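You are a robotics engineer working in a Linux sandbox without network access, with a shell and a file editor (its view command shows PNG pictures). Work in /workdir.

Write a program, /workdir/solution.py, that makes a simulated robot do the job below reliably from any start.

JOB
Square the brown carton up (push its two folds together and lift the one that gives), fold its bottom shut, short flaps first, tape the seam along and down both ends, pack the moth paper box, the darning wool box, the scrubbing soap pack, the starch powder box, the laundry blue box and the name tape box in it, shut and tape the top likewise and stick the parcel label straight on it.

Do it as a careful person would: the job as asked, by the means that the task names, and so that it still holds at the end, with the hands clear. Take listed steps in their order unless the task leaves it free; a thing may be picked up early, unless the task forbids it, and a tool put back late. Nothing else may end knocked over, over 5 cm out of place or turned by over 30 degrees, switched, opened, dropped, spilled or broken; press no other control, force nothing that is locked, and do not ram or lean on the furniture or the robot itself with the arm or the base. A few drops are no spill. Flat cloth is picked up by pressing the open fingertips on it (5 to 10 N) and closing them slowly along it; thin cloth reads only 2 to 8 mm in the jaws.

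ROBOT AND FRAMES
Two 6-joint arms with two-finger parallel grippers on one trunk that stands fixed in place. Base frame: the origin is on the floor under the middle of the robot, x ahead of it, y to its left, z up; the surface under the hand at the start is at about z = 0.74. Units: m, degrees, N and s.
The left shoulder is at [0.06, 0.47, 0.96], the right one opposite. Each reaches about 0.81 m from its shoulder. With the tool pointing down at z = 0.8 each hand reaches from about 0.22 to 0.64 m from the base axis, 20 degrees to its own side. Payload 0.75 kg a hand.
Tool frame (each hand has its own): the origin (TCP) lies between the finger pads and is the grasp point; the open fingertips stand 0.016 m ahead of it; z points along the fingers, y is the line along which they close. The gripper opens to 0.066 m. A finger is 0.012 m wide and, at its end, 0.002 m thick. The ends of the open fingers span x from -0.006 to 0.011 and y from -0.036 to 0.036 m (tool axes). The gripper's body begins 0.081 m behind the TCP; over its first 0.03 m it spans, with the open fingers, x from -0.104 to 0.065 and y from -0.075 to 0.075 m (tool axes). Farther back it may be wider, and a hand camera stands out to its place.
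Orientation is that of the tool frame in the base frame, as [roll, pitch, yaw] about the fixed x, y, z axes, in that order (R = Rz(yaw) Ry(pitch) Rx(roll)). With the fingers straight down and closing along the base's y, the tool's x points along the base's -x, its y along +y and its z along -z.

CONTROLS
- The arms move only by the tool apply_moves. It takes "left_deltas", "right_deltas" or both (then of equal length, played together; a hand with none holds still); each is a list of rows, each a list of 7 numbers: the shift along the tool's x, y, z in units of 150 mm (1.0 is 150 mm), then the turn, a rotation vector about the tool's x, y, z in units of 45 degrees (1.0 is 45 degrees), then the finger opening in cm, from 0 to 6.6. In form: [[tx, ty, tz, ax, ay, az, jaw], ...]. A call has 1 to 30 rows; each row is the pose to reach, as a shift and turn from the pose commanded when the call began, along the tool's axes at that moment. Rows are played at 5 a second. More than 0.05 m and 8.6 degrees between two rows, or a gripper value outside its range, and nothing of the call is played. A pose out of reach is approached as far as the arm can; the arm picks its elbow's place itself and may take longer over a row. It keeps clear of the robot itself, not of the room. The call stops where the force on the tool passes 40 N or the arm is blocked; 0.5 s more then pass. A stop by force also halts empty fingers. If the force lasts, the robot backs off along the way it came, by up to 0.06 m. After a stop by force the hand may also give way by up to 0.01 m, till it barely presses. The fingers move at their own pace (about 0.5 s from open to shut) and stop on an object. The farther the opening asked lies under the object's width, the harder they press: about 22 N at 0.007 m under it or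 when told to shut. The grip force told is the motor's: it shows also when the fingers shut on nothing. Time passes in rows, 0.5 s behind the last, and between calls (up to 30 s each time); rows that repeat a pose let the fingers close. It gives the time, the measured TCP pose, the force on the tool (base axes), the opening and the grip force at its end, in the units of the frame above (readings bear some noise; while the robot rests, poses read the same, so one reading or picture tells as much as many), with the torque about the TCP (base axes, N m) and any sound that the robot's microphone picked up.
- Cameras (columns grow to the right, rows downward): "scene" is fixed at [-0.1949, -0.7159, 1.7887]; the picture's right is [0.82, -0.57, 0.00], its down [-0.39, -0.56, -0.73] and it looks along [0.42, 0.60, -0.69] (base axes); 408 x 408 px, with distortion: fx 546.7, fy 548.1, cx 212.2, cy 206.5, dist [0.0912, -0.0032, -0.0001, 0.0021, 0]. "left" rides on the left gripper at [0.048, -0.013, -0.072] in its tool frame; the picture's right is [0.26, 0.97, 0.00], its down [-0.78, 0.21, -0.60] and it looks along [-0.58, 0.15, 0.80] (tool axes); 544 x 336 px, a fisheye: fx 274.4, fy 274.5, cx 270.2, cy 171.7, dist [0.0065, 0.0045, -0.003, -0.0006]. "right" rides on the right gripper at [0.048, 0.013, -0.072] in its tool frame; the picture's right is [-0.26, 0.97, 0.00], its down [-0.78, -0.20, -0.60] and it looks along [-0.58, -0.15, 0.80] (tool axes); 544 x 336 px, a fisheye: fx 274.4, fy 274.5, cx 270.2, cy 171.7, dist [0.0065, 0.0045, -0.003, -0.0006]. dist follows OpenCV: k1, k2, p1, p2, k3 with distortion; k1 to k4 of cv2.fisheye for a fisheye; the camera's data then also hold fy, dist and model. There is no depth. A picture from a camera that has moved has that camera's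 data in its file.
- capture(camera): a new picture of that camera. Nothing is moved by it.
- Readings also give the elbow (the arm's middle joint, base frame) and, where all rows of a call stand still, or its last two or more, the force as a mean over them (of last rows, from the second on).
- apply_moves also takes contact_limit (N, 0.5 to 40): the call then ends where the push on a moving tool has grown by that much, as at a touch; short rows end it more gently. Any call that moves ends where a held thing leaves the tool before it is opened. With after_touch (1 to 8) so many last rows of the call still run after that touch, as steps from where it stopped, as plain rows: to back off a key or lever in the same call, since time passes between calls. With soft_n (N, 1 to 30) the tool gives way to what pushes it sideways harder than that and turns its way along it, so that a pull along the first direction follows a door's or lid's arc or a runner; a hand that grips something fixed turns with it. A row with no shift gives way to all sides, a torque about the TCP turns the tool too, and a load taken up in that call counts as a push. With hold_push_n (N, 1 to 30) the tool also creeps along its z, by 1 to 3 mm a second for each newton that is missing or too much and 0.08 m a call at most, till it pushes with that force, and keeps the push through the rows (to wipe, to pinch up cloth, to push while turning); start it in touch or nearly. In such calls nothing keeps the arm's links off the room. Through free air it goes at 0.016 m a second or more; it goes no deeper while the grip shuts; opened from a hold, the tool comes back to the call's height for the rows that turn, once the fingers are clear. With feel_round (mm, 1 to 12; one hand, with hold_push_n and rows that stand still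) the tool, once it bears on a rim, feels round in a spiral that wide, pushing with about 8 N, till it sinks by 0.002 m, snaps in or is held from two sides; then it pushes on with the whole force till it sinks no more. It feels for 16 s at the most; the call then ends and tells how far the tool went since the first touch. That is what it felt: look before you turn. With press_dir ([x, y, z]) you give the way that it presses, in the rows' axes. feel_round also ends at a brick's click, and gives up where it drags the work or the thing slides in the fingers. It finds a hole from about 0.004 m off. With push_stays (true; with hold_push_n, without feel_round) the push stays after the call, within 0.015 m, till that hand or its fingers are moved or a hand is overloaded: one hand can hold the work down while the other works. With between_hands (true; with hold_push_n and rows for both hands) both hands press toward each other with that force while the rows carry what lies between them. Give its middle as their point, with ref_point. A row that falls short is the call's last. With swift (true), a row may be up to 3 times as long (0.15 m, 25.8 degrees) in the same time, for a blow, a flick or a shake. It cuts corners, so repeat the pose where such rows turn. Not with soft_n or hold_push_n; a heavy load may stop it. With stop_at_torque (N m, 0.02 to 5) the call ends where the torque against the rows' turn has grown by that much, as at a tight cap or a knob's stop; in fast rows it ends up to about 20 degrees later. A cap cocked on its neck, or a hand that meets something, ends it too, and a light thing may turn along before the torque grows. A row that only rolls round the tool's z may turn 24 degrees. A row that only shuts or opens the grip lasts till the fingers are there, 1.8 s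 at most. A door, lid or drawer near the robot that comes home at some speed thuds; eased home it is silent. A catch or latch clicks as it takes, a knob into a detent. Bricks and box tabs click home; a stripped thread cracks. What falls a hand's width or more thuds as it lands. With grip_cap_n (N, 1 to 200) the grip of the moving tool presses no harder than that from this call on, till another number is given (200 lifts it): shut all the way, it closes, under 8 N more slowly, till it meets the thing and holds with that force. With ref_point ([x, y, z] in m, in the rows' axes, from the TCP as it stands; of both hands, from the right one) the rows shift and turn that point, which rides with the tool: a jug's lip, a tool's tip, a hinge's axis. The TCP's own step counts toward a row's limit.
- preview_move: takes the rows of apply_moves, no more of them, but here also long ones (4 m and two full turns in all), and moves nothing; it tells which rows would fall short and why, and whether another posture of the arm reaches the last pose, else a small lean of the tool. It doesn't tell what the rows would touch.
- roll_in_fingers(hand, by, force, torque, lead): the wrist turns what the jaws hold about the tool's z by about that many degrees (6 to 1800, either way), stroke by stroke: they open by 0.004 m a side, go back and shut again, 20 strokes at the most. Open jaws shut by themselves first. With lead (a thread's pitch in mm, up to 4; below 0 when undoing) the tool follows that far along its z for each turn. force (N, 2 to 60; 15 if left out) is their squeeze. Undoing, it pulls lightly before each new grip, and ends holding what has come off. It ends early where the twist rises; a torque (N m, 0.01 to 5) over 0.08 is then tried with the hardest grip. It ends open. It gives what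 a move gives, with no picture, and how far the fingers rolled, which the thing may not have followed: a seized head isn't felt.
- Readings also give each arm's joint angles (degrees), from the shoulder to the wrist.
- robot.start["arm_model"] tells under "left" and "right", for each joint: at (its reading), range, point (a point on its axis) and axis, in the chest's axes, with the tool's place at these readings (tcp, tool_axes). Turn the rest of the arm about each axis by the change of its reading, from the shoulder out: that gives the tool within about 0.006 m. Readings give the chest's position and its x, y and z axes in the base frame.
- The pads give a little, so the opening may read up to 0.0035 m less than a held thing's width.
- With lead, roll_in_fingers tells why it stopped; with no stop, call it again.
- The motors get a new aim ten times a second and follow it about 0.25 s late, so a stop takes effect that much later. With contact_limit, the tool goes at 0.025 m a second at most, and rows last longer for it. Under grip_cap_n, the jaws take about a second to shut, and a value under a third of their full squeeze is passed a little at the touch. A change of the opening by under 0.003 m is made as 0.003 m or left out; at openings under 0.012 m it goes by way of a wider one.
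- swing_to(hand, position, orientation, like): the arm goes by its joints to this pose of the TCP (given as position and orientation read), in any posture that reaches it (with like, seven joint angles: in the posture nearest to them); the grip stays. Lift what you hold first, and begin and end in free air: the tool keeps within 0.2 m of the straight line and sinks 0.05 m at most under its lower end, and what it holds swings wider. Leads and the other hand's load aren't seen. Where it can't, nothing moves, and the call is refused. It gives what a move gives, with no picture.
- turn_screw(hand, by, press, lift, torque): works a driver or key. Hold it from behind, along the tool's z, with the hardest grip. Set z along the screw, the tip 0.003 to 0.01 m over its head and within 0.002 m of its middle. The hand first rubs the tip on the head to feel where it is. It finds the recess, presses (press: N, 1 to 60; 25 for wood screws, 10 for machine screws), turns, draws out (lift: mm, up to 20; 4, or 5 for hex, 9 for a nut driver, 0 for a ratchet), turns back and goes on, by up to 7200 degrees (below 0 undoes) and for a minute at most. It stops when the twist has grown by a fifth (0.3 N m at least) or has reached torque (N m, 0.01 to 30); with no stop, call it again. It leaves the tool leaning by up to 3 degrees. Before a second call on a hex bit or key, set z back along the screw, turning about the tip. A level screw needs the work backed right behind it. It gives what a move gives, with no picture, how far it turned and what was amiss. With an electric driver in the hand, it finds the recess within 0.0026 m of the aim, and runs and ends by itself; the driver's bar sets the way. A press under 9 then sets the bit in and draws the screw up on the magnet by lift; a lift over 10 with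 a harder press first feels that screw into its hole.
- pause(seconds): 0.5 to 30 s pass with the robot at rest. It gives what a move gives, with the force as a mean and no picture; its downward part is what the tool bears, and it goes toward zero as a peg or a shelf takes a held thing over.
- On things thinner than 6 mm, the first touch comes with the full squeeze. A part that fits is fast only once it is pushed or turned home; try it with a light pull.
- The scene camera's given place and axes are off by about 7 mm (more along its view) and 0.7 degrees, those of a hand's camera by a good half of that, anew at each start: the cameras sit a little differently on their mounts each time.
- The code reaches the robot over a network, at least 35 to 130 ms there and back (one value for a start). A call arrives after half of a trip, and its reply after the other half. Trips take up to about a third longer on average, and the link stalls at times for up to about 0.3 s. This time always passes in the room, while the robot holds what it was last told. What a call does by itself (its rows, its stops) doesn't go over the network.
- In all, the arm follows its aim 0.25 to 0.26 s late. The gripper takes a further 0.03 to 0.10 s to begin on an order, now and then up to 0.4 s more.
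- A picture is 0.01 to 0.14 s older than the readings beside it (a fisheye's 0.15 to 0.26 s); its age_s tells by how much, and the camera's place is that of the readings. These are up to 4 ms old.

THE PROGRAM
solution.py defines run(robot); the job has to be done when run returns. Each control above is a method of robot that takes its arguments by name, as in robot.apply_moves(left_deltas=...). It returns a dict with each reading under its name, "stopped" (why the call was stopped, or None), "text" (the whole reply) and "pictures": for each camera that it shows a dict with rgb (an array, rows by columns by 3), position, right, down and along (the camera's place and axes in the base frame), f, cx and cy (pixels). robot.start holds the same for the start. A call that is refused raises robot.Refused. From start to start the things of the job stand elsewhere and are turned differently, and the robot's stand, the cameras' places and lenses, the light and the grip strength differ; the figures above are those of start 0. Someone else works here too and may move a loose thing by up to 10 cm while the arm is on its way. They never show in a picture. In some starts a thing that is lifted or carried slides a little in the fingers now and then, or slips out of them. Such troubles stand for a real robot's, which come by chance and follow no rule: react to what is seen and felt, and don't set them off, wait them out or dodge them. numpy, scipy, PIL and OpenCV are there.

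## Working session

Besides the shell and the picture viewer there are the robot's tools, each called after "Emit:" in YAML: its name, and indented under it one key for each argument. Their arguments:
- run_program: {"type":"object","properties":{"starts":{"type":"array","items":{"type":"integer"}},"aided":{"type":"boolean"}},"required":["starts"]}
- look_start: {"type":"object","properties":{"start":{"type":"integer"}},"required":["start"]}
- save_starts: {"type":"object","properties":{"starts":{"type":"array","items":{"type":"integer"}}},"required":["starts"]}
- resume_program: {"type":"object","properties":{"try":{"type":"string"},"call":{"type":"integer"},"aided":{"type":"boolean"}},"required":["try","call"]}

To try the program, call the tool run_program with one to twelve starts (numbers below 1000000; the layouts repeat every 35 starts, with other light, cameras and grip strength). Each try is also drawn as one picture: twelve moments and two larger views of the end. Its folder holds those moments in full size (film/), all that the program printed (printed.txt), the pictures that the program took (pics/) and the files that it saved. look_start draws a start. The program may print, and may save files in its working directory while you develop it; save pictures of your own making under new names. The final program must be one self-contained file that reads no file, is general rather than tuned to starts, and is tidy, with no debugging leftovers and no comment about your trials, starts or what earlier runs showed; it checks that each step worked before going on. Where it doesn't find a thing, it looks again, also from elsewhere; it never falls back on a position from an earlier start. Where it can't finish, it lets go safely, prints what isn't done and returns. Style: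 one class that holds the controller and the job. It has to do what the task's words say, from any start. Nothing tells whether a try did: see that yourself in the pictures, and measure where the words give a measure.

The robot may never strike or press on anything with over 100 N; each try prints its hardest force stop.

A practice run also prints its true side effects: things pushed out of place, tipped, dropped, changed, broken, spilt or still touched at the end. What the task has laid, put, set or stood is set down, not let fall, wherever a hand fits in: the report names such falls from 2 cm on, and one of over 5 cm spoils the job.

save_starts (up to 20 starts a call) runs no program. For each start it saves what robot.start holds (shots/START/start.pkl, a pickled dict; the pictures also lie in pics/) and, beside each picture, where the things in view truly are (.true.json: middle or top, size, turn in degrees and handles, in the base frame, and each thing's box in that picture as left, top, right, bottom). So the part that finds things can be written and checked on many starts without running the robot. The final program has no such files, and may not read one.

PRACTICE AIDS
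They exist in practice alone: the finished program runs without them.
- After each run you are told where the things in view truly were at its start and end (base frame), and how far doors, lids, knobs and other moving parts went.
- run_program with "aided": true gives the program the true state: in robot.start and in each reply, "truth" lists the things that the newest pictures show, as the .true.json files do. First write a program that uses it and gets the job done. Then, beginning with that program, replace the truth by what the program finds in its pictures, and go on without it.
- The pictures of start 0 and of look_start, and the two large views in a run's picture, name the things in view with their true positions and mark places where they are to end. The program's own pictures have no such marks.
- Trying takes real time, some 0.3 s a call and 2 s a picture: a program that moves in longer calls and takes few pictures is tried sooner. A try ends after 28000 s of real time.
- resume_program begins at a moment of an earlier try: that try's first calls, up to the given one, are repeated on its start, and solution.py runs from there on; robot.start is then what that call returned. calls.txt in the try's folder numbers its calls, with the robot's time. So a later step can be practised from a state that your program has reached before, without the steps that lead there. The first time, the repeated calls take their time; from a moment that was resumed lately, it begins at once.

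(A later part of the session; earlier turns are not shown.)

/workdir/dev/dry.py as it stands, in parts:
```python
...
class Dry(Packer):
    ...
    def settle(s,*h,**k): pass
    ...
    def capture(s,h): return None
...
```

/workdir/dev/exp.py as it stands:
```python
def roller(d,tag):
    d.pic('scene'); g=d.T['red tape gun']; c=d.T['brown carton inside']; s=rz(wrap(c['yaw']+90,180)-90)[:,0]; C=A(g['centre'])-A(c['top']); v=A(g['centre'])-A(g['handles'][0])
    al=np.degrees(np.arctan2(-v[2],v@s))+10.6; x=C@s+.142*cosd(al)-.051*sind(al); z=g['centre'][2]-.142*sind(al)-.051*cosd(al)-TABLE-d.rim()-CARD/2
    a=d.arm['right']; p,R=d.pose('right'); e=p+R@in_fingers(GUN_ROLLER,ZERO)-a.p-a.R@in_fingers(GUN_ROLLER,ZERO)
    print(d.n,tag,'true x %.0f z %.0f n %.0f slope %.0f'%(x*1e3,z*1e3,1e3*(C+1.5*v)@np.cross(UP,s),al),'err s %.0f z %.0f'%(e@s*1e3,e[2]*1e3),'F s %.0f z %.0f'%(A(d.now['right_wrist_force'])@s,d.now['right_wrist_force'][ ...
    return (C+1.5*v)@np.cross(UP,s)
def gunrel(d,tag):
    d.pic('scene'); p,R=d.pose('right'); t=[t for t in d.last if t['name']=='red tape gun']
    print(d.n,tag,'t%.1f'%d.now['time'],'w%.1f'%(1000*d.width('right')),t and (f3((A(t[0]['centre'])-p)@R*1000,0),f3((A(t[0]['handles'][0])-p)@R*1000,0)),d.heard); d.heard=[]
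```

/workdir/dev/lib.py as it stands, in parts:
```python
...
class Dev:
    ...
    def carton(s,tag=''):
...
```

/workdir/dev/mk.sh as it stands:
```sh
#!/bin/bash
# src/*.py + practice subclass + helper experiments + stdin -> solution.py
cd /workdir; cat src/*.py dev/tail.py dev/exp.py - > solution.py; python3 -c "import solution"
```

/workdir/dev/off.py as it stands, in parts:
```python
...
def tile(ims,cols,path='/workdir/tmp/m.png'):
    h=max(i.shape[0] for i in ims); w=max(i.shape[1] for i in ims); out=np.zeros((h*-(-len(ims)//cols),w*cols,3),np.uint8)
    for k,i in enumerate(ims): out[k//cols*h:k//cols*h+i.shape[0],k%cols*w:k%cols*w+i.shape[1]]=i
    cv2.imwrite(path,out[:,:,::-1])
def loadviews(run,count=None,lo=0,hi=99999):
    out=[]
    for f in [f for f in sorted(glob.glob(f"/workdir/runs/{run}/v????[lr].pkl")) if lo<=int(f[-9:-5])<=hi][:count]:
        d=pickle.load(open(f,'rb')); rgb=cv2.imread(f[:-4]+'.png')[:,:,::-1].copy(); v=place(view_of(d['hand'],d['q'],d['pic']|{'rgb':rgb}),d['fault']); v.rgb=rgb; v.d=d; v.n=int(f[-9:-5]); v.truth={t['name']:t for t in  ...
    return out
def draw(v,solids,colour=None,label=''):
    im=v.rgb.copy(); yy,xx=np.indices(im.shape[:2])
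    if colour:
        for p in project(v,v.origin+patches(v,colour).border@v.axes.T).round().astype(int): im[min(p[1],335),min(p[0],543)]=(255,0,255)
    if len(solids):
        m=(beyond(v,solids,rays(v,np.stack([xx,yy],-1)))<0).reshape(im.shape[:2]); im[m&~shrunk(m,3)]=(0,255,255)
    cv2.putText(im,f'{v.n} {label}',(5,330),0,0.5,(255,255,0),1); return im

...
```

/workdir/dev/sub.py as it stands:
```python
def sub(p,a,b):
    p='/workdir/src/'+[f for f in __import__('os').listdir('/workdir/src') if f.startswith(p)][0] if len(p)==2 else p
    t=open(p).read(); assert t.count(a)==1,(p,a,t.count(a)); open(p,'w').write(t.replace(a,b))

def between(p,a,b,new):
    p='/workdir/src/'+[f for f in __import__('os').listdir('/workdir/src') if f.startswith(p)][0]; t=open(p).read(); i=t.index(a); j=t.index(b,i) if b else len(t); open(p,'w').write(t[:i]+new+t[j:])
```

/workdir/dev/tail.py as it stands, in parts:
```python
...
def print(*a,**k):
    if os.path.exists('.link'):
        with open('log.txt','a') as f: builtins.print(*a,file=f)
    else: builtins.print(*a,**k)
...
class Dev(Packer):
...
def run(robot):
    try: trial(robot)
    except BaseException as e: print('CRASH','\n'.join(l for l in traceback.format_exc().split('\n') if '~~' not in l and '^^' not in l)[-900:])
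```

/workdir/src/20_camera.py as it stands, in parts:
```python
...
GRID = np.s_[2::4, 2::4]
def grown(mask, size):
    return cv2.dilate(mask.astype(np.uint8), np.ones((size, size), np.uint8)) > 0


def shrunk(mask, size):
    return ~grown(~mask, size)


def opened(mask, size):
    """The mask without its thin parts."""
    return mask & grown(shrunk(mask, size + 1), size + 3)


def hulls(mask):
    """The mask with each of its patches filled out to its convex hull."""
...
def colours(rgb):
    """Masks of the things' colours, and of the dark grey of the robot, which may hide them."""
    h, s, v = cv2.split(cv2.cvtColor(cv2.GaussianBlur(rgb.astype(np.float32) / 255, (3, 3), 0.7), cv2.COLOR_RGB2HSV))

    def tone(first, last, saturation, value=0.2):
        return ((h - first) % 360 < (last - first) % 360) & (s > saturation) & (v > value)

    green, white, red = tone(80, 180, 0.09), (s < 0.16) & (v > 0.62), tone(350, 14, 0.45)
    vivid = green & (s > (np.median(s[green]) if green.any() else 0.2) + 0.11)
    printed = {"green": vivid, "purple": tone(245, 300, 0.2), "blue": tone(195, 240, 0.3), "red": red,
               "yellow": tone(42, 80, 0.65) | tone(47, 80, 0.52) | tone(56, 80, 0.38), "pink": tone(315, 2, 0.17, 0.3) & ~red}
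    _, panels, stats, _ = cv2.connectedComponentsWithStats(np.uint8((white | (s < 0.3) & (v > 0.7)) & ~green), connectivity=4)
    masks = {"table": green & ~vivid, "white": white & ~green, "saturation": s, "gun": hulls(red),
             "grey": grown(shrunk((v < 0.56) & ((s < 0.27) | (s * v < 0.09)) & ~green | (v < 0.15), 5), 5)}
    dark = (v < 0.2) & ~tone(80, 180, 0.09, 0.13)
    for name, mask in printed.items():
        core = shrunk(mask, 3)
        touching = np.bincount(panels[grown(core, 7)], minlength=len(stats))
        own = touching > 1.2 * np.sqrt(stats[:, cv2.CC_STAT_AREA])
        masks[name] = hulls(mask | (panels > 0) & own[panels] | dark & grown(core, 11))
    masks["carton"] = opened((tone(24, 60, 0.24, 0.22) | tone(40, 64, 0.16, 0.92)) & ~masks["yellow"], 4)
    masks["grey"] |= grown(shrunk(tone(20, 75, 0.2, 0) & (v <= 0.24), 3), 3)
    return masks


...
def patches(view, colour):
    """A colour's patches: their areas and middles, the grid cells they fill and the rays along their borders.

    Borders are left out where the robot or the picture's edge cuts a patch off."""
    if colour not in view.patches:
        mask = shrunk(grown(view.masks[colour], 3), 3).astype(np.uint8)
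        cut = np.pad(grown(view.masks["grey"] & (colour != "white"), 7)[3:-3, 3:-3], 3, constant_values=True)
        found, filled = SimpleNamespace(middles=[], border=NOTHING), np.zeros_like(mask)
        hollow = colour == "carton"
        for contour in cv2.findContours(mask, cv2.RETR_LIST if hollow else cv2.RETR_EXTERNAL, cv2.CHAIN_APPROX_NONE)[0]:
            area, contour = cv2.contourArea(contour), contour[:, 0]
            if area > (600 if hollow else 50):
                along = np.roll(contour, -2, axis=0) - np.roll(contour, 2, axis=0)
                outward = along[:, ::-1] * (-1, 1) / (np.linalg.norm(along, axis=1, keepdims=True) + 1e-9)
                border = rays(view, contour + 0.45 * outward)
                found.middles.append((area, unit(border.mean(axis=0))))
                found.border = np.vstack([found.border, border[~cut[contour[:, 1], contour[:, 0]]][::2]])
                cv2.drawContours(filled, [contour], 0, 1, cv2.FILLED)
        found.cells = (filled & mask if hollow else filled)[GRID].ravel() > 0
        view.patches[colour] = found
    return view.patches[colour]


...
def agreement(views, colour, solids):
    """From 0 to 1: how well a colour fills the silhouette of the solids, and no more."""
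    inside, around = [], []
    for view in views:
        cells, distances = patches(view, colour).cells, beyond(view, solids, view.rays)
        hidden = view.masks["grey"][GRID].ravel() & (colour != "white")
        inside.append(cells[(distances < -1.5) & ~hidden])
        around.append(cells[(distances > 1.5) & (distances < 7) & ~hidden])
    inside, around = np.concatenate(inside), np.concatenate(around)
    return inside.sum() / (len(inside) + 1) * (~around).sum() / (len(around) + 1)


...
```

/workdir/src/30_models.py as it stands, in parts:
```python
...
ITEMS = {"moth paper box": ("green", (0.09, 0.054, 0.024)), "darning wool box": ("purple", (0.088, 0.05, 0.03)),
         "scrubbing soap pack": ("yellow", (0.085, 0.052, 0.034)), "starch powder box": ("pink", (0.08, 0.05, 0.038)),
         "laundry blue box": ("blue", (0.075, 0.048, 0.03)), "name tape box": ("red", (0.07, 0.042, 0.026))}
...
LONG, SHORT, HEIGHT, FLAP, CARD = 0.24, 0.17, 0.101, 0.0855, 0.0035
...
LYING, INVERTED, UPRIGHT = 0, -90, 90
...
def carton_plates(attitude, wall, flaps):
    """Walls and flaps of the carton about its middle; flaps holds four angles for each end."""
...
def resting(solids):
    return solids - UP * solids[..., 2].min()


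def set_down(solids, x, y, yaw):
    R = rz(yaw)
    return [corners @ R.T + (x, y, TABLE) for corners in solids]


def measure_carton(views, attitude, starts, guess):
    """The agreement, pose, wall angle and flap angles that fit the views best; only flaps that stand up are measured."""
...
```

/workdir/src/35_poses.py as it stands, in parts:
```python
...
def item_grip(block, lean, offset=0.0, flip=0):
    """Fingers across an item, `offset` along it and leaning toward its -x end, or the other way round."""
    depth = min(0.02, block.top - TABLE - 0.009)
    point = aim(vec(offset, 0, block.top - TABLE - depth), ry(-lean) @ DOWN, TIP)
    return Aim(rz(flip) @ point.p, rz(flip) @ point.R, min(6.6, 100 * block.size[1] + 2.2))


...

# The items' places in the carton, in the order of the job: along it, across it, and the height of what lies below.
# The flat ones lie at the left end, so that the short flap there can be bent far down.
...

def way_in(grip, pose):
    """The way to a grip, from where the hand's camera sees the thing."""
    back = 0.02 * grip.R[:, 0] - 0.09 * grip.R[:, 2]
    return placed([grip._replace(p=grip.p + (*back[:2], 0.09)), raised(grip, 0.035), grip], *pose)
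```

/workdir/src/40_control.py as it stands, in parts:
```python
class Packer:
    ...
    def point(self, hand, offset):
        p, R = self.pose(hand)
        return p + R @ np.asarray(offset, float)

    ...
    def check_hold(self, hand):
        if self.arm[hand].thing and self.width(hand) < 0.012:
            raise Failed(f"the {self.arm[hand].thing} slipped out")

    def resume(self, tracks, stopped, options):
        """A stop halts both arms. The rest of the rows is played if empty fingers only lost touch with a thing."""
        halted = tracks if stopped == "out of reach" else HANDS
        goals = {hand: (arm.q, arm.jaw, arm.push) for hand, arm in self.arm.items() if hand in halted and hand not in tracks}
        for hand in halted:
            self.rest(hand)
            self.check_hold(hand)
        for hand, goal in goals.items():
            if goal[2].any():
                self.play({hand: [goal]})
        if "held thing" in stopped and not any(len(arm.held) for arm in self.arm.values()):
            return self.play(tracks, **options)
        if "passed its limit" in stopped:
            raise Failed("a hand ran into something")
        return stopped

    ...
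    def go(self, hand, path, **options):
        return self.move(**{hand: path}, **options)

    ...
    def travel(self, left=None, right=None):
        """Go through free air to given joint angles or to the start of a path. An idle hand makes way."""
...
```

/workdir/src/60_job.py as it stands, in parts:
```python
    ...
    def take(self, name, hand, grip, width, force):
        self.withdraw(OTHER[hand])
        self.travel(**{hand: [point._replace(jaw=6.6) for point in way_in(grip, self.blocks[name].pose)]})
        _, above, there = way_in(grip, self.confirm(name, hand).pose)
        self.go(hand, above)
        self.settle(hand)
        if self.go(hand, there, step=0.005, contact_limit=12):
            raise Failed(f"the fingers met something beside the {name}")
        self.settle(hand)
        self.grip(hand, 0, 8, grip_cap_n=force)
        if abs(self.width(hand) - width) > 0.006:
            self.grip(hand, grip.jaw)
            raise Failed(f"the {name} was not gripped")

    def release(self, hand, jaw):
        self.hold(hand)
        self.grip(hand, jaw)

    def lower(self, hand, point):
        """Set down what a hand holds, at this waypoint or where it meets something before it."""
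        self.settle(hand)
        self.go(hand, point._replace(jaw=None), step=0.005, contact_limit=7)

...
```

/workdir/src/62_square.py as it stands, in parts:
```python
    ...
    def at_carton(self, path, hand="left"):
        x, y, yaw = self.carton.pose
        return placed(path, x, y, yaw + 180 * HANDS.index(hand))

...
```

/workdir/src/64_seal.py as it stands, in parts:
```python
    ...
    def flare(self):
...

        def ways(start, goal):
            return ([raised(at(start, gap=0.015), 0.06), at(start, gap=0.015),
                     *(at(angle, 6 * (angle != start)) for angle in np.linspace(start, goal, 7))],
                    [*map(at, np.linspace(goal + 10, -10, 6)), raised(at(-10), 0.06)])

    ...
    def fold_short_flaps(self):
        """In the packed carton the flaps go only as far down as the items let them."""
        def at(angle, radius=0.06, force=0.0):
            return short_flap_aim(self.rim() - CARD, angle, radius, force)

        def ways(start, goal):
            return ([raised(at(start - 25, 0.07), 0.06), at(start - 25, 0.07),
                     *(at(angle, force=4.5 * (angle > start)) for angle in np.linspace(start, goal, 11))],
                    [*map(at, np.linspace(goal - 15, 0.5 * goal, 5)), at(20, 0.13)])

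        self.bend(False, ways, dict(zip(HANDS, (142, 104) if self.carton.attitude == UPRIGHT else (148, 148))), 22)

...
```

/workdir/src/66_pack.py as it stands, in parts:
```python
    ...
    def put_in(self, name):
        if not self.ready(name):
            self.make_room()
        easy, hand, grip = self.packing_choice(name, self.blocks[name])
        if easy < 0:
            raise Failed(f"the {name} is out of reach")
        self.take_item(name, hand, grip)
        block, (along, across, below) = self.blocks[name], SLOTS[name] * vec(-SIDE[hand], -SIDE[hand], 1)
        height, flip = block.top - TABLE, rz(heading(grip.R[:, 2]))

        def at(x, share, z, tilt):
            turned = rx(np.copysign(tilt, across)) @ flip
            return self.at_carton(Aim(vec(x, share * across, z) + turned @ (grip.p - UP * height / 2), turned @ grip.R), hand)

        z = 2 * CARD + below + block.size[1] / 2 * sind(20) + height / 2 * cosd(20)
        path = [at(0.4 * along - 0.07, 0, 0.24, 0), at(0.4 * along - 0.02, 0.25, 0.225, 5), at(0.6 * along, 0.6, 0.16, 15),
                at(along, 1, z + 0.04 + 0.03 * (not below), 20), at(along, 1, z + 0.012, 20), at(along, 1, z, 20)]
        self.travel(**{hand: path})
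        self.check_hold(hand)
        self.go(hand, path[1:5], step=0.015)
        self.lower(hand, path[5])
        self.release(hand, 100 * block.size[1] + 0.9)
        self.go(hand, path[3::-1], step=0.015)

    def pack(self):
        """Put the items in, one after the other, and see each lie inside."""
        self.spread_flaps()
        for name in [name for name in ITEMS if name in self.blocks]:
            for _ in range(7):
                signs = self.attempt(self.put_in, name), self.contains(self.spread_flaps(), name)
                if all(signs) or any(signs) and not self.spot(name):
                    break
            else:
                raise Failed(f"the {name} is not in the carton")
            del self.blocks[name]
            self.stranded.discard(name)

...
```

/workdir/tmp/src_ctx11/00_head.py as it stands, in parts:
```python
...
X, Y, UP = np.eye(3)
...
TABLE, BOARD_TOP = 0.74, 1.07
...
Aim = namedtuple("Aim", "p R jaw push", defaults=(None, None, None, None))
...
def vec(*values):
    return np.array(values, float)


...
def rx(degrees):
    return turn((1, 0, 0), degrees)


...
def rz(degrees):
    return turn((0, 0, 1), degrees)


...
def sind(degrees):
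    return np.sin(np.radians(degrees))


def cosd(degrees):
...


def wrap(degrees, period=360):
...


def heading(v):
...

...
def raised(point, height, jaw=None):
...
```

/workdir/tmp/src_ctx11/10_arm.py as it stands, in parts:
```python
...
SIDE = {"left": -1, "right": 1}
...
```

```bash
cd /workdir
cat > tmp/e.py <<'E'
exec(open('dev/sub.py').read())
between('35',"# The items' places in the carton","def way_in(",'''# The items' places in the carton, in the order of the job: how far from its right end, across it, and above its floor.
# They leave the left end free, so that the short flap there can be bent far down.
SLOTS = dict(zip(ITEMS, ((0, -0.04, 0), (0, 0.04, 0), (0, 0.043, 0.03), (0, -0.043, 0.024), (0.088, 0.04, 0), (0.09, -0.04, 0))))


def packing_grip(hand, name, block, flip):
    """The grip that keeps a hand clear of the carton's ends and of the items in it."""
    if SLOTS[name][0] and hand == "right":
        grip = item_grip(block, 2, 0, flip)
        return grip._replace(R=grip.R @ rz(180))
    return item_grip(block, *((8, 0) if SLOTS[name][0] else (24, -0.02) if hand == "left" else (2, 0.028)), flip)


''')
between('66',"        block, (along, across, below) =","    def pack(self):",'''        block, (behind, across, below), side = self.blocks[name], SLOTS[name], -SIDE[hand]
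        height, flip = block.top - TABLE, rz(heading(grip.R[:, 2]))
        along, across = side * (LONG / 2 - behind - block.size[0] / 2), side * across

        def at(x, share, z, tilt):
            turned = rx(np.copysign(tilt, across)) @ flip
            return self.at_carton(Aim(vec(x, share * across, z) + turned @ (grip.p - UP * height / 2), turned @ grip.R), hand)

        z, entry = 2 * CARD + below + block.size[1] / 2 * sind(20) + height / 2 * cosd(20), along - 0.022 * side
        path = [at(0.4 * entry - 0.07, 0, 0.24, 0), at(0.4 * entry - 0.02, 0.25, 0.225, 5), at(0.6 * entry, 0.6, 0.16, 15),
                at(entry, 1, z + 0.04 + 0.03 * (not below), 20), at(entry, 1, z + 0.012, 20)]
        self.travel(**{hand: path})
        self.check_hold(hand)
        self.go(hand, path[1:], step=0.015)
        self.settle(hand)
        self.go(hand, at(along + 0.004 * side, 1, z + 0.012, 20), step=0.006)
        self.lower(hand, at(along + 0.001 * side, 1, z, 20))
        self.release(hand, 100 * block.size[1] + 0.9)
        self.go(hand, [at(along, 1, z + 0.045, 20), *path[2::-1]], step=0.015)

''')
sub('60','''        self.settle(hand)
        self.go(hand, point._replace(jaw=None), step=0.005, contact_limit=7)''','''        self.go(hand, point._replace(jaw=None), step=0.005, contact_limit=7)''')
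sub('60','''        self.check_hold(hand)
        self.lower(hand, raised(there, -0.002))''','''        self.check_hold(hand)
        self.settle(hand)
        self.lower(hand, raised(there, -0.002))''')
sub('64','''(142, 104) if self.carton.attitude == UPRIGHT else (148, 148))), 22)''','''(148, 104 if self.carton.attitude == UPRIGHT else 148))), 22)''')
sub('64','''        def ways(start, goal):
            return ([raised(at(start, gap=0.018), 0.06), at(start, gap=0.018),
                     *(at(angle, 6 * (angle > start)) for angle in np.linspace(start, goal, 11))],''','''        def ways(start, goal):
            angles = np.minimum(goal, np.linspace(start, goal if start < 35 else 4 * goal - 3 * start, 11))  # a folded flap leads
            return ([raised(at(start, gap=0.018), 0.06), at(start, gap=0.018), *(at(angle, 6 * (angle > start)) for angle in angles)],''')
E
python tmp/e.py; cat dev/dryall.sh; sed -n 1,80p dev/dry.py
cat > tmp/a.py <<'E'
exec(open('/workdir/dev/off.py').read())
V=loadviews('099_start22',None,886,902); ims=[]
fl=np.array([[90.]*4,[-25,0,-26,1]])
for i in range(0,len(V)-1,2):
    sc,pose,wall,f=measure_carton(V[i:i+2],UPRIGHT,[(.384,.015,-88,89)],fl); print(V[i].n,sc,pose,wall,f[1])
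    S=set_down(resting(carton_plates(UPRIGHT,wall,f)),*pose); ims+=[draw(v,S,'carton') for v in V[i:i+2]]
tile(ims[:6],3)
E
python tmp/a.py
```

```text
#!/bin/bash
cd /workdir; export OMP_NUM_THREADS=1; S=$(cat dev/steps.txt); L=(${@:-$(seq 0 34)}); A=(); B=(); for i in "${!L[@]}"; do (( i%2 )) && A+=(${L[$i]}) || B+=(${L[$i]}); done
(timeout 570 python3 dev/dry.py "$S" ${A[@]} > tmp/d0.txt 2>&1 &  timeout 570 python3 dev/dry.py "$S" ${B[@]} > tmp/d1.txt 2>&1; wait)
sort -n tmp/d0.txt tmp/d1.txt | sed 's/tapR tapR motL darL scrL staL lauL namL tapR tapR/../; s/fold_long_flaps.bend:.-other=-2//g; s/lay_label.take_label:r-feeder=-[0-9]*//; s/lay_label.take_label:r-table=-13//; s/  */ /g' | cut -c1-300
"""kinematic dry run on the true layouts"""
exec(open('/workdir/dev/off.py').read())
import inspect,time
EDGE=[.23,.26,.26,.25,.23,.27,.24,.23,.26,.26,.27,.2,.27,.23,.22,.26,.27,.32,.27,.2,.23,.23,.27,.28,.3,.26,.28,.25,.25,.31,.27,.25,.28,.29,.25]
MID=[.18,-.05,.07,.09,-.09,.01,.04,-.05,.07,-.07,-.04,.05,.09,-.07,-.07,0,0,-.07,.03,.09,-.07,-.02,.02,0,.15,0,.05,0,-.03,.02,.04,.13,.12,.03,-.1]
class Dry(Packer):
    def __init__(s,n):
        class Rb: start=start(n)
        Packer.__init__(s,Rb); T=things(n); s.w={}; s.rows=0; s.ev=[]; s.wd=0.066
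        if 'brown carton' in T: t=T['brown carton']; c=A(t['centre'])+0.085*rz(t['yaw'])[:,0]
        else: t=T['brown carton inside']; c=A(t['top'])+0.085*rz(t['yaw'])[:,0]+0.045*rz(t['yaw'])[:,1]
        s.expect(pose=vec(*c[:2],t['yaw'])); S=rz(t['yaw'])[:,0]
        s.blocks['table']=s.blocks['table']._replace(top=TABLE); s.bench=vec(0.38,0.015,-86)
        for k,(col,size) in ITEMS.items(): s.blocks[k]=Block(vec(*T[k]['centre'][:2],TABLE),T[k]['yaw'],size[:2],TABLE+size[2])
        s.free=(MAP[...,0]>EDGE[n])&(np.abs(MAP[...,1]-MID[n])<.71); l=T[LABEL]; s.accept(LABEL,Block(vec(*l['centre'][:2],TABLE),wrap(l['yaw']+90,180),LABEL_SIZE,TABLE+.075))
        g=T.get('red tape gun') or GUNS.get(n) or dict(centre=[min(.58,c[0]+.1+.2*S[0]),min(-.21,c[1]-.3)],yaw=0); s.blocks[GUN]=Block(vec(*g['centre'][:2],TABLE),g['yaw'],GUN_SIZE[:2],TABLE+.058)
        bx=max(0.7,*(T[k]['centre'][0]+.06 for k in ITEMS if abs(T[k]['centre'][1]-c[1])<.25),0); s.blocks['board']=Block(vec(bx+.15,c[1]),0,(.3,.42),BOARD_TOP)
        s.free=(MAP[...,0]>EDGE[n])&(np.abs(MAP[...,1]-MID[n])<.70); s.bench[0]=max(.38,EDGE[n]+.07)
        s.mid=MID[n]; s.live=True; s.gun_home=s.gun_place=s.blocks[GUN]
    live=False
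    now=property(lambda s: dict(s._now,right_wrist_force=[0,0,9]),lambda s,v: setattr(s,'_now',v))
    def joints(s,h): return s.arm[h].q if s.live else Packer.joints(s,h)
    def width(s,h): return s.wd
    def where(s): return '/'.join([f.function for f in inspect.stack()[2:12] if f.function not in('move','go','shift','play','<module>','run','where','warn','touch','grip','<lambda>','note')][:2][::-1])
    def warn(s,kind,val):
        k=s.where()+':'+kind; s.w[k]=min(s.w.get(k,9e9),val)
    def call(s,name,**kw): return dict(stopped=None,text='')
    def move(s,left=None,right=None,**kw):
        for h,p in zip(HANDS,(left,right)):
            for a in ([] if p is None else [p] if isinstance(p,Aim) else p):
                if a.p is not None and a.R is not None and stretch(h,a.p,a.R)>0.597: s.warn(h[0]+'reach',-round(stretch(h,a.p,a.R)*1000))
        return Packer.move(s,left,right,**kw)
    def play(s,tracks,**kw):
        f=s.where()
        for rows in zip(*tracks.values()):
            s.rows+=1
            for h,(q,jaw,push) in zip(tracks,rows):
                a=s.arm[h]
                if np.abs(q-a.q).max()>25: s.warn(h[0]+'jump',-round(np.abs(q-a.q).max()))
                if margin(q)<2: s.warn(h[0]+'lim%d'%(1+np.argmin(np.minimum(q-JOINT_MIN,JOINT_MAX-q))),round(margin(q)))
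                a.q,a.jaw,a.push=q,jaw,push; a.p,a.R=forward(h,q)
            for h in tracks:
                for k,v in zip(['other','self',*s.blocks],s.room(h,s.arm[h].q)):
                    if k=='other': v+=0.025
                    if v<0 and not(k=='table' and 'gun' in f and 'travel' not in f) and not(k=='carton' and 'travel' not in f) and not(k==s.target and 'travel' not in f) and not(k=='table' and v>-.012) and not (k==s.target and len(s.arm[h].held)): s.warn(h[0]+'-'+k[:6],round(v*1000))
    target=None
    def settle(s,*h,**k): pass
    def touch(s,h,by,limit=5): s.shift(h,by*0.5); return True
    def span(s): return 0.4 if s.arm['right'].p[2]>0.775 else 0.42
    def capture(s,h): return None
    def see_carton(s,walls=(),attitudes=()):
        for h in HANDS: s.look(h,vec(*s.carton.pose[:2],(TABLE+s.blocks['carton'].top)/2),0.4,(25,40))
    def take(s,name,hand,grip,width,force):
        s.target=name; s.wd=width; Packer.take(s,name,hand,grip,width,force); s.ev.append(name[:3]+hand[0].upper())
    def rake(s,name,*a): s.target=name; s.ev.append('RAKE-%s-%s-l%d-h%d-%d'%(name[:3],a[0][0],a[2],a[3],a[4]*1000)); Packer.rake(s,name,*a)
    def twist_flat(s): s.ev.append('TWIST'); Packer.twist_flat(s)
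    def make_room(s):
        Packer.make_room(s); s.ev+=['NOTREADY-'+n[:3] for n in ITEMS if n in s.blocks and not s.ready(n)]
    ends=(0,0)
    def taped(s,h):
        if s.upper_flaps()[LONG_FLAPS].min()<75: s.ends=(0,0); return False
        s.look(h, set_down([vec(0.08, 0, s.rim())], *(s.carton.pose+(0,0,180*(h=='left'))))[0], 0.3, (45, 55), (SIDE[h]*10,)); return s.ends[h=='right']
    def tape_end(s): Packer.tape_end(s); s.ends=(s.ends[0],1)
    def spin(s): Packer.spin(s); s.ends=s.ends[::-1]
    def see_seat(s): p,R=s.pose('right'); s.look("left", p + R @ in_fingers(ZERO, ZERO), 0.33, (45, 60), (12,)); return ZERO
    heard=property(lambda s:['rip'],lambda s,v:None)
    def attempt(s,step,*a): step(*a); return True
    laid=False
    done=()
    def contains(s,v,name): return name in s.done
    def put_in(s,name): Packer.put_in(s,name); s.done+=(name,)
    def see_label(s,held): s.look("left", vec(*s.label_place()[:2], TABLE + SHUT_HEIGHT + 0.06 * held), 0.28, (20, 35)); s.laid|=held; return ZERO if s.laid else None
    def plan_gun_place(s,*a): r=Packer.plan_gun_place(s,*a); e='HOME' if r.pose==s.gun_home.pose else 'G%.2f,%.2f,%d(e%.2f)'%(*r.pose,r.footprint()[:,1].min()-s.mid+.72); s.ev+=[e]*(r.pose!=s.gun_place.pose); return r
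    def plan_label(s): r=Packer.plan_label(s); s.ev.append('L%d/%d/%d'%r); s.target=LABEL; return r
def recognise(views,name,expected=None): return expected
GUNS={int(k):v for k,v in json.load(open('/workdir/dev/guns.json')).items()}|{8:dict(centre=[.44,-.24],yaw=2),5:dict(centre=[.593,-.318],yaw=-2),19:dict(centre=[.438,-.21],yaw=15),34:dict(centre=[.474,-.397],yaw=4),12:dict(centre=[.57,-.205],yaw=-5)}
if __name__=='__main__':
    steps=sys.argv[1].split(',')
    for n in map(int,sys.argv[2:]) if len(sys.argv)>2 else range(35):
        d=Dry(n); t=time.time(); d.travel(ASIDE,ASIDE); d.w={}
887 0.79302160561795 [ 3.84438867e-01  1.49921431e-02 -8.75614589e+01] 88.96235821584935 [-25.02589383  -8.39315109 -25.78536236   1.70266787]
891 0.772141044347784 [ 3.85693597e-01  1.45761084e-02 -8.71975981e+01] 89.32347510514171 [-24.97624023   1.49499538 -25.7183089    1.1284916 ]
896 0.7966766285804995 [ 3.83861992e-01  1.46145090e-02 -8.72969905e+01] 89.39900610048302 [-25.91871617   1.13367736 -23.97054949   1.05270232]
900 0.8011512899047251 [ 3.83310332e-01  1.61190794e-02 -8.74655161e+01] 89.53568699445873 [-25.68109394   1.92893878 -24.24632779   1.34532099]
```

View /workdir/tmp/m.png

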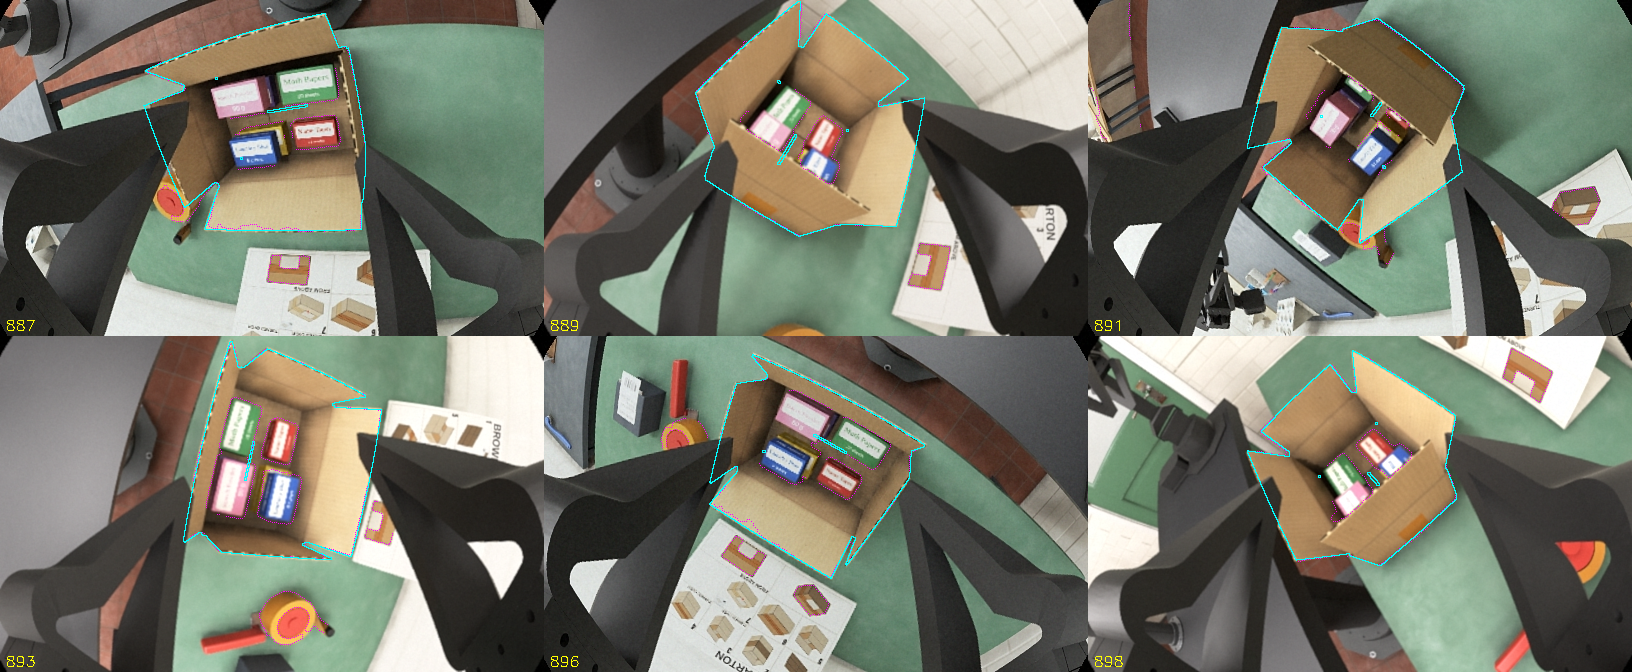

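```bash
cd /workdir && cat > tmp/e.py <<'E'
exec(open('dev/sub.py').read())
sub('20','''        found.cells = (filled & mask if hollow else filled)[GRID].ravel() > 0''','''        found.cells = (filled & (mask | ~view.masks["table"]) if hollow else filled)[GRID].ravel() > 0''')
sub('20','''        hidden = view.masks["grey"][GRID].ravel() & (colour != "white")
''','''        hidden = (view.masks["grey"] & (colour != "white") | view.masks["printed"] & (colour == "carton"))[GRID].ravel()
''')
sub('20','''    masks["carton"] = opened(''','''    masks["printed"] = np.any([masks[name] for name in printed], axis=0)
    masks["carton"] = opened(''')
E
python tmp/e.py; python tmp/a.py; cat > tmp/b.py <<'E'
exec(open('/workdir/dev/off.py').read())
V=loadviews('082_start5',None,600,700)
for i in range(0,len(V)-1):
    if 'brown carton inside' in V[i].truth:
        t=V[i].truth['brown carton inside']; sc,pose,wall,f=measure_carton(V[i:i+1],UPRIGHT,[(*t['top'][:2],wrap(t['yaw']+90,180)-90,89)],np.full((2,4),90.)); print(V[i].n,round(sc,2),end=' | ')
E
python tmp/b.py; cat dev/steps.txt; time dev/dryall.sh 5 22 1 9 19 26 2>&1
```

```text
887 0.9576957695769577 [ 3.84438867e-01  1.49921431e-02 -8.75614589e+01] 88.96235821584935 [-25.02589383  -8.39315109 -25.78536236   1.70266787]
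891 0.9434100767434102 [ 3.85693597e-01  1.45761084e-02 -8.71975981e+01] 89.32347510514171 [-24.97624023   1.49499538 -25.7183089    1.1284916 ]
896 0.9793204195373397 [ 3.83861992e-01  1.46145090e-02 -8.72969905e+01] 89.39900610048302 [-25.91871617   1.13367736 -23.97054949   1.05270232]
900 0.9825081697575683 [ 3.83310332e-01  1.61190794e-02 -8.74655161e+01] 89.53568699445873 [-25.68109394   1.92893878 -24.24632779   1.34532099]
631 0.99 | 633 0.99 | 635 0.99 | 637 0.99 | 639 0.98 | 641 0.99 | 643 0.99 | 646 0.94 | 659 0.76 | 685 0.77 | 687 0.94 | 689 0.74 | 691 0.88 | 693 0.94 | 696 0.69 | 698 0.87 | make_room,square,turn_to(INVERTED),fold_flaps,tape,make_room,turn_to(UPRIGHT),pack,fold_flaps,tape,stick_label,return_gun
 ~~~~~~~~~~~^^^^^^^^^^^
 ~~~~^^^^^^^^^^^^^^^^^^^^^^^^^^^^^^^^^^^^^^^^^^^^^^^^^^^^^^
 ~~~~^^^^^^^^^^^^^^^^^^^^^^^^^^^^^^^^^^^^^^^^^^^^^^^^^^^^^^
 Packer.make_room(s); s.ev+=['NOTREADY-'+n[:3] for n in ITEMS if n in s.blocks and not s.ready(n)]
 def rake(s,name,*a): s.target=name; s.ev.append('RAKE-%s-%s-l%d-h%d-%d'%(name[:3],a[0][0],a[2],a[3],a[4]*1000)); Packer.rake(s,name,*a)
 for st in steps: eval("d."+st.replace(";",",")+("" if "(" in st else "()"))
 for st in steps: eval("d."+st.replace(";",",")+("" if "(" in st else "()"))
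 ~~~~~~~~~~~~~~~~^^^
 File "/workdir/dev/dry.py", line 55, in rake
 File "/workdir/dev/dry.py", line 58, in make_room
 File "/workdir/dev/dry.py", line 82, in <module>
 File "/workdir/dev/dry.py", line 82, in <module>
 File "<string>", line 1, in <module>
 File "<string>", line 1, in <module>
 File "<string>", line 1145, in spot
 File "<string>", line 1145, in spot
 File "<string>", line 1150, in seek
 File "<string>", line 1150, in seek
 File "<string>", line 1450, in rake
 File "<string>", line 1465, in improve
 File "<string>", line 1495, in make_room
 File "<string>", line 1958, in take_label
 File "<string>", line 2000, in lay_label
 File "<string>", line 2019, in stick_label
AttributeError: 'NoneType' object has no attribute 'origin'
AttributeError: 'NoneType' object has no attribute 'origin'
Traceback (most recent call last):
Traceback (most recent call last):
real	0m20.345s
user	0m22.757s
sys	0m0.089s
```

```bash
cd /workdir && cat > tmp/e.py <<'E'
exec(open('dev/sub.py').read())
sub('20','''    masks["printed"] = np.any([masks[name] for name in printed], axis=0)
''','')
sub('20','''    masks["grey"] |= grown(shrunk(tone(20, 75''','''    masks["printed"] = np.any([masks[name] for name in printed], axis=0) | white & grown(hulls(masks["carton"]), 15)
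    masks["grey"] |= grown(shrunk(tone(20, 75''')
t=open('dev/dry.py').read().replace("def capture(s,h): return None","def capture(s,h): return SimpleNamespace(origin=s.arm[h].p+0.3*UP)"); open('dev/dry.py','w').write(t)
E
python tmp/e.py; python tmp/b.py; echo; time dev/dryall.sh 5 22 1 9 19 26 2>&1
```

```text
631 0.99 | 633 0.99 | 635 0.99 | 637 0.99 | 639 0.98 | 641 0.99 | 643 0.98 | 646 0.94 | 659 0.9 | 685 0.91 | 687 0.94 | 689 0.87 | 691 0.97 | 693 0.95 | 696 0.91 | 698 0.98 | 
1 23s G0.42,-0.60,-15(e0.07) tapR scrL staL NOTREADY-nam NOTREADY-nam G0.51,-0.30,15(e0.37) tapR tapR RAKE-nam-l-l32-h1-90 namL motL darL scrL staL lauL namL tapR tapR L0/20/1 tapR 
5 21s G0.60,-0.39,-75(e0.16) tapR staL G0.60,-0.33,-15(e0.28) .. L0/20/1 
9 23s G0.60,-0.36,0(e0.37) tapR scrL namL motL G0.45,-0.33,0(e0.40) .. L15/20/1 tapR 
19 22s G0.57,-0.33,90(e0.15) tapR darL scrL namL motL TWIST G0.60,-0.33,-30(e0.17) .. L0/20/1 tapR 
22 21s G0.42,-0.60,-15(e-0.00) tapR darL RAKE-nam-l-l44-h1-90 namL G0.51,-0.30,15(e0.30) .. L0/20/1 tapR 
26 20s G0.42,-0.54,-30(e-0.00) tapR darL .. L-15/20/1 tapR 
real	1m6.381s
user	2m4.904s
sys	0m0.224s
```

```bash
cd /workdir && dev/mk.sh <<'E'
def trial(robot):
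    d=Dev(robot); d.LIMIT=1150; d.run()
E
```

```text
(no output)
```

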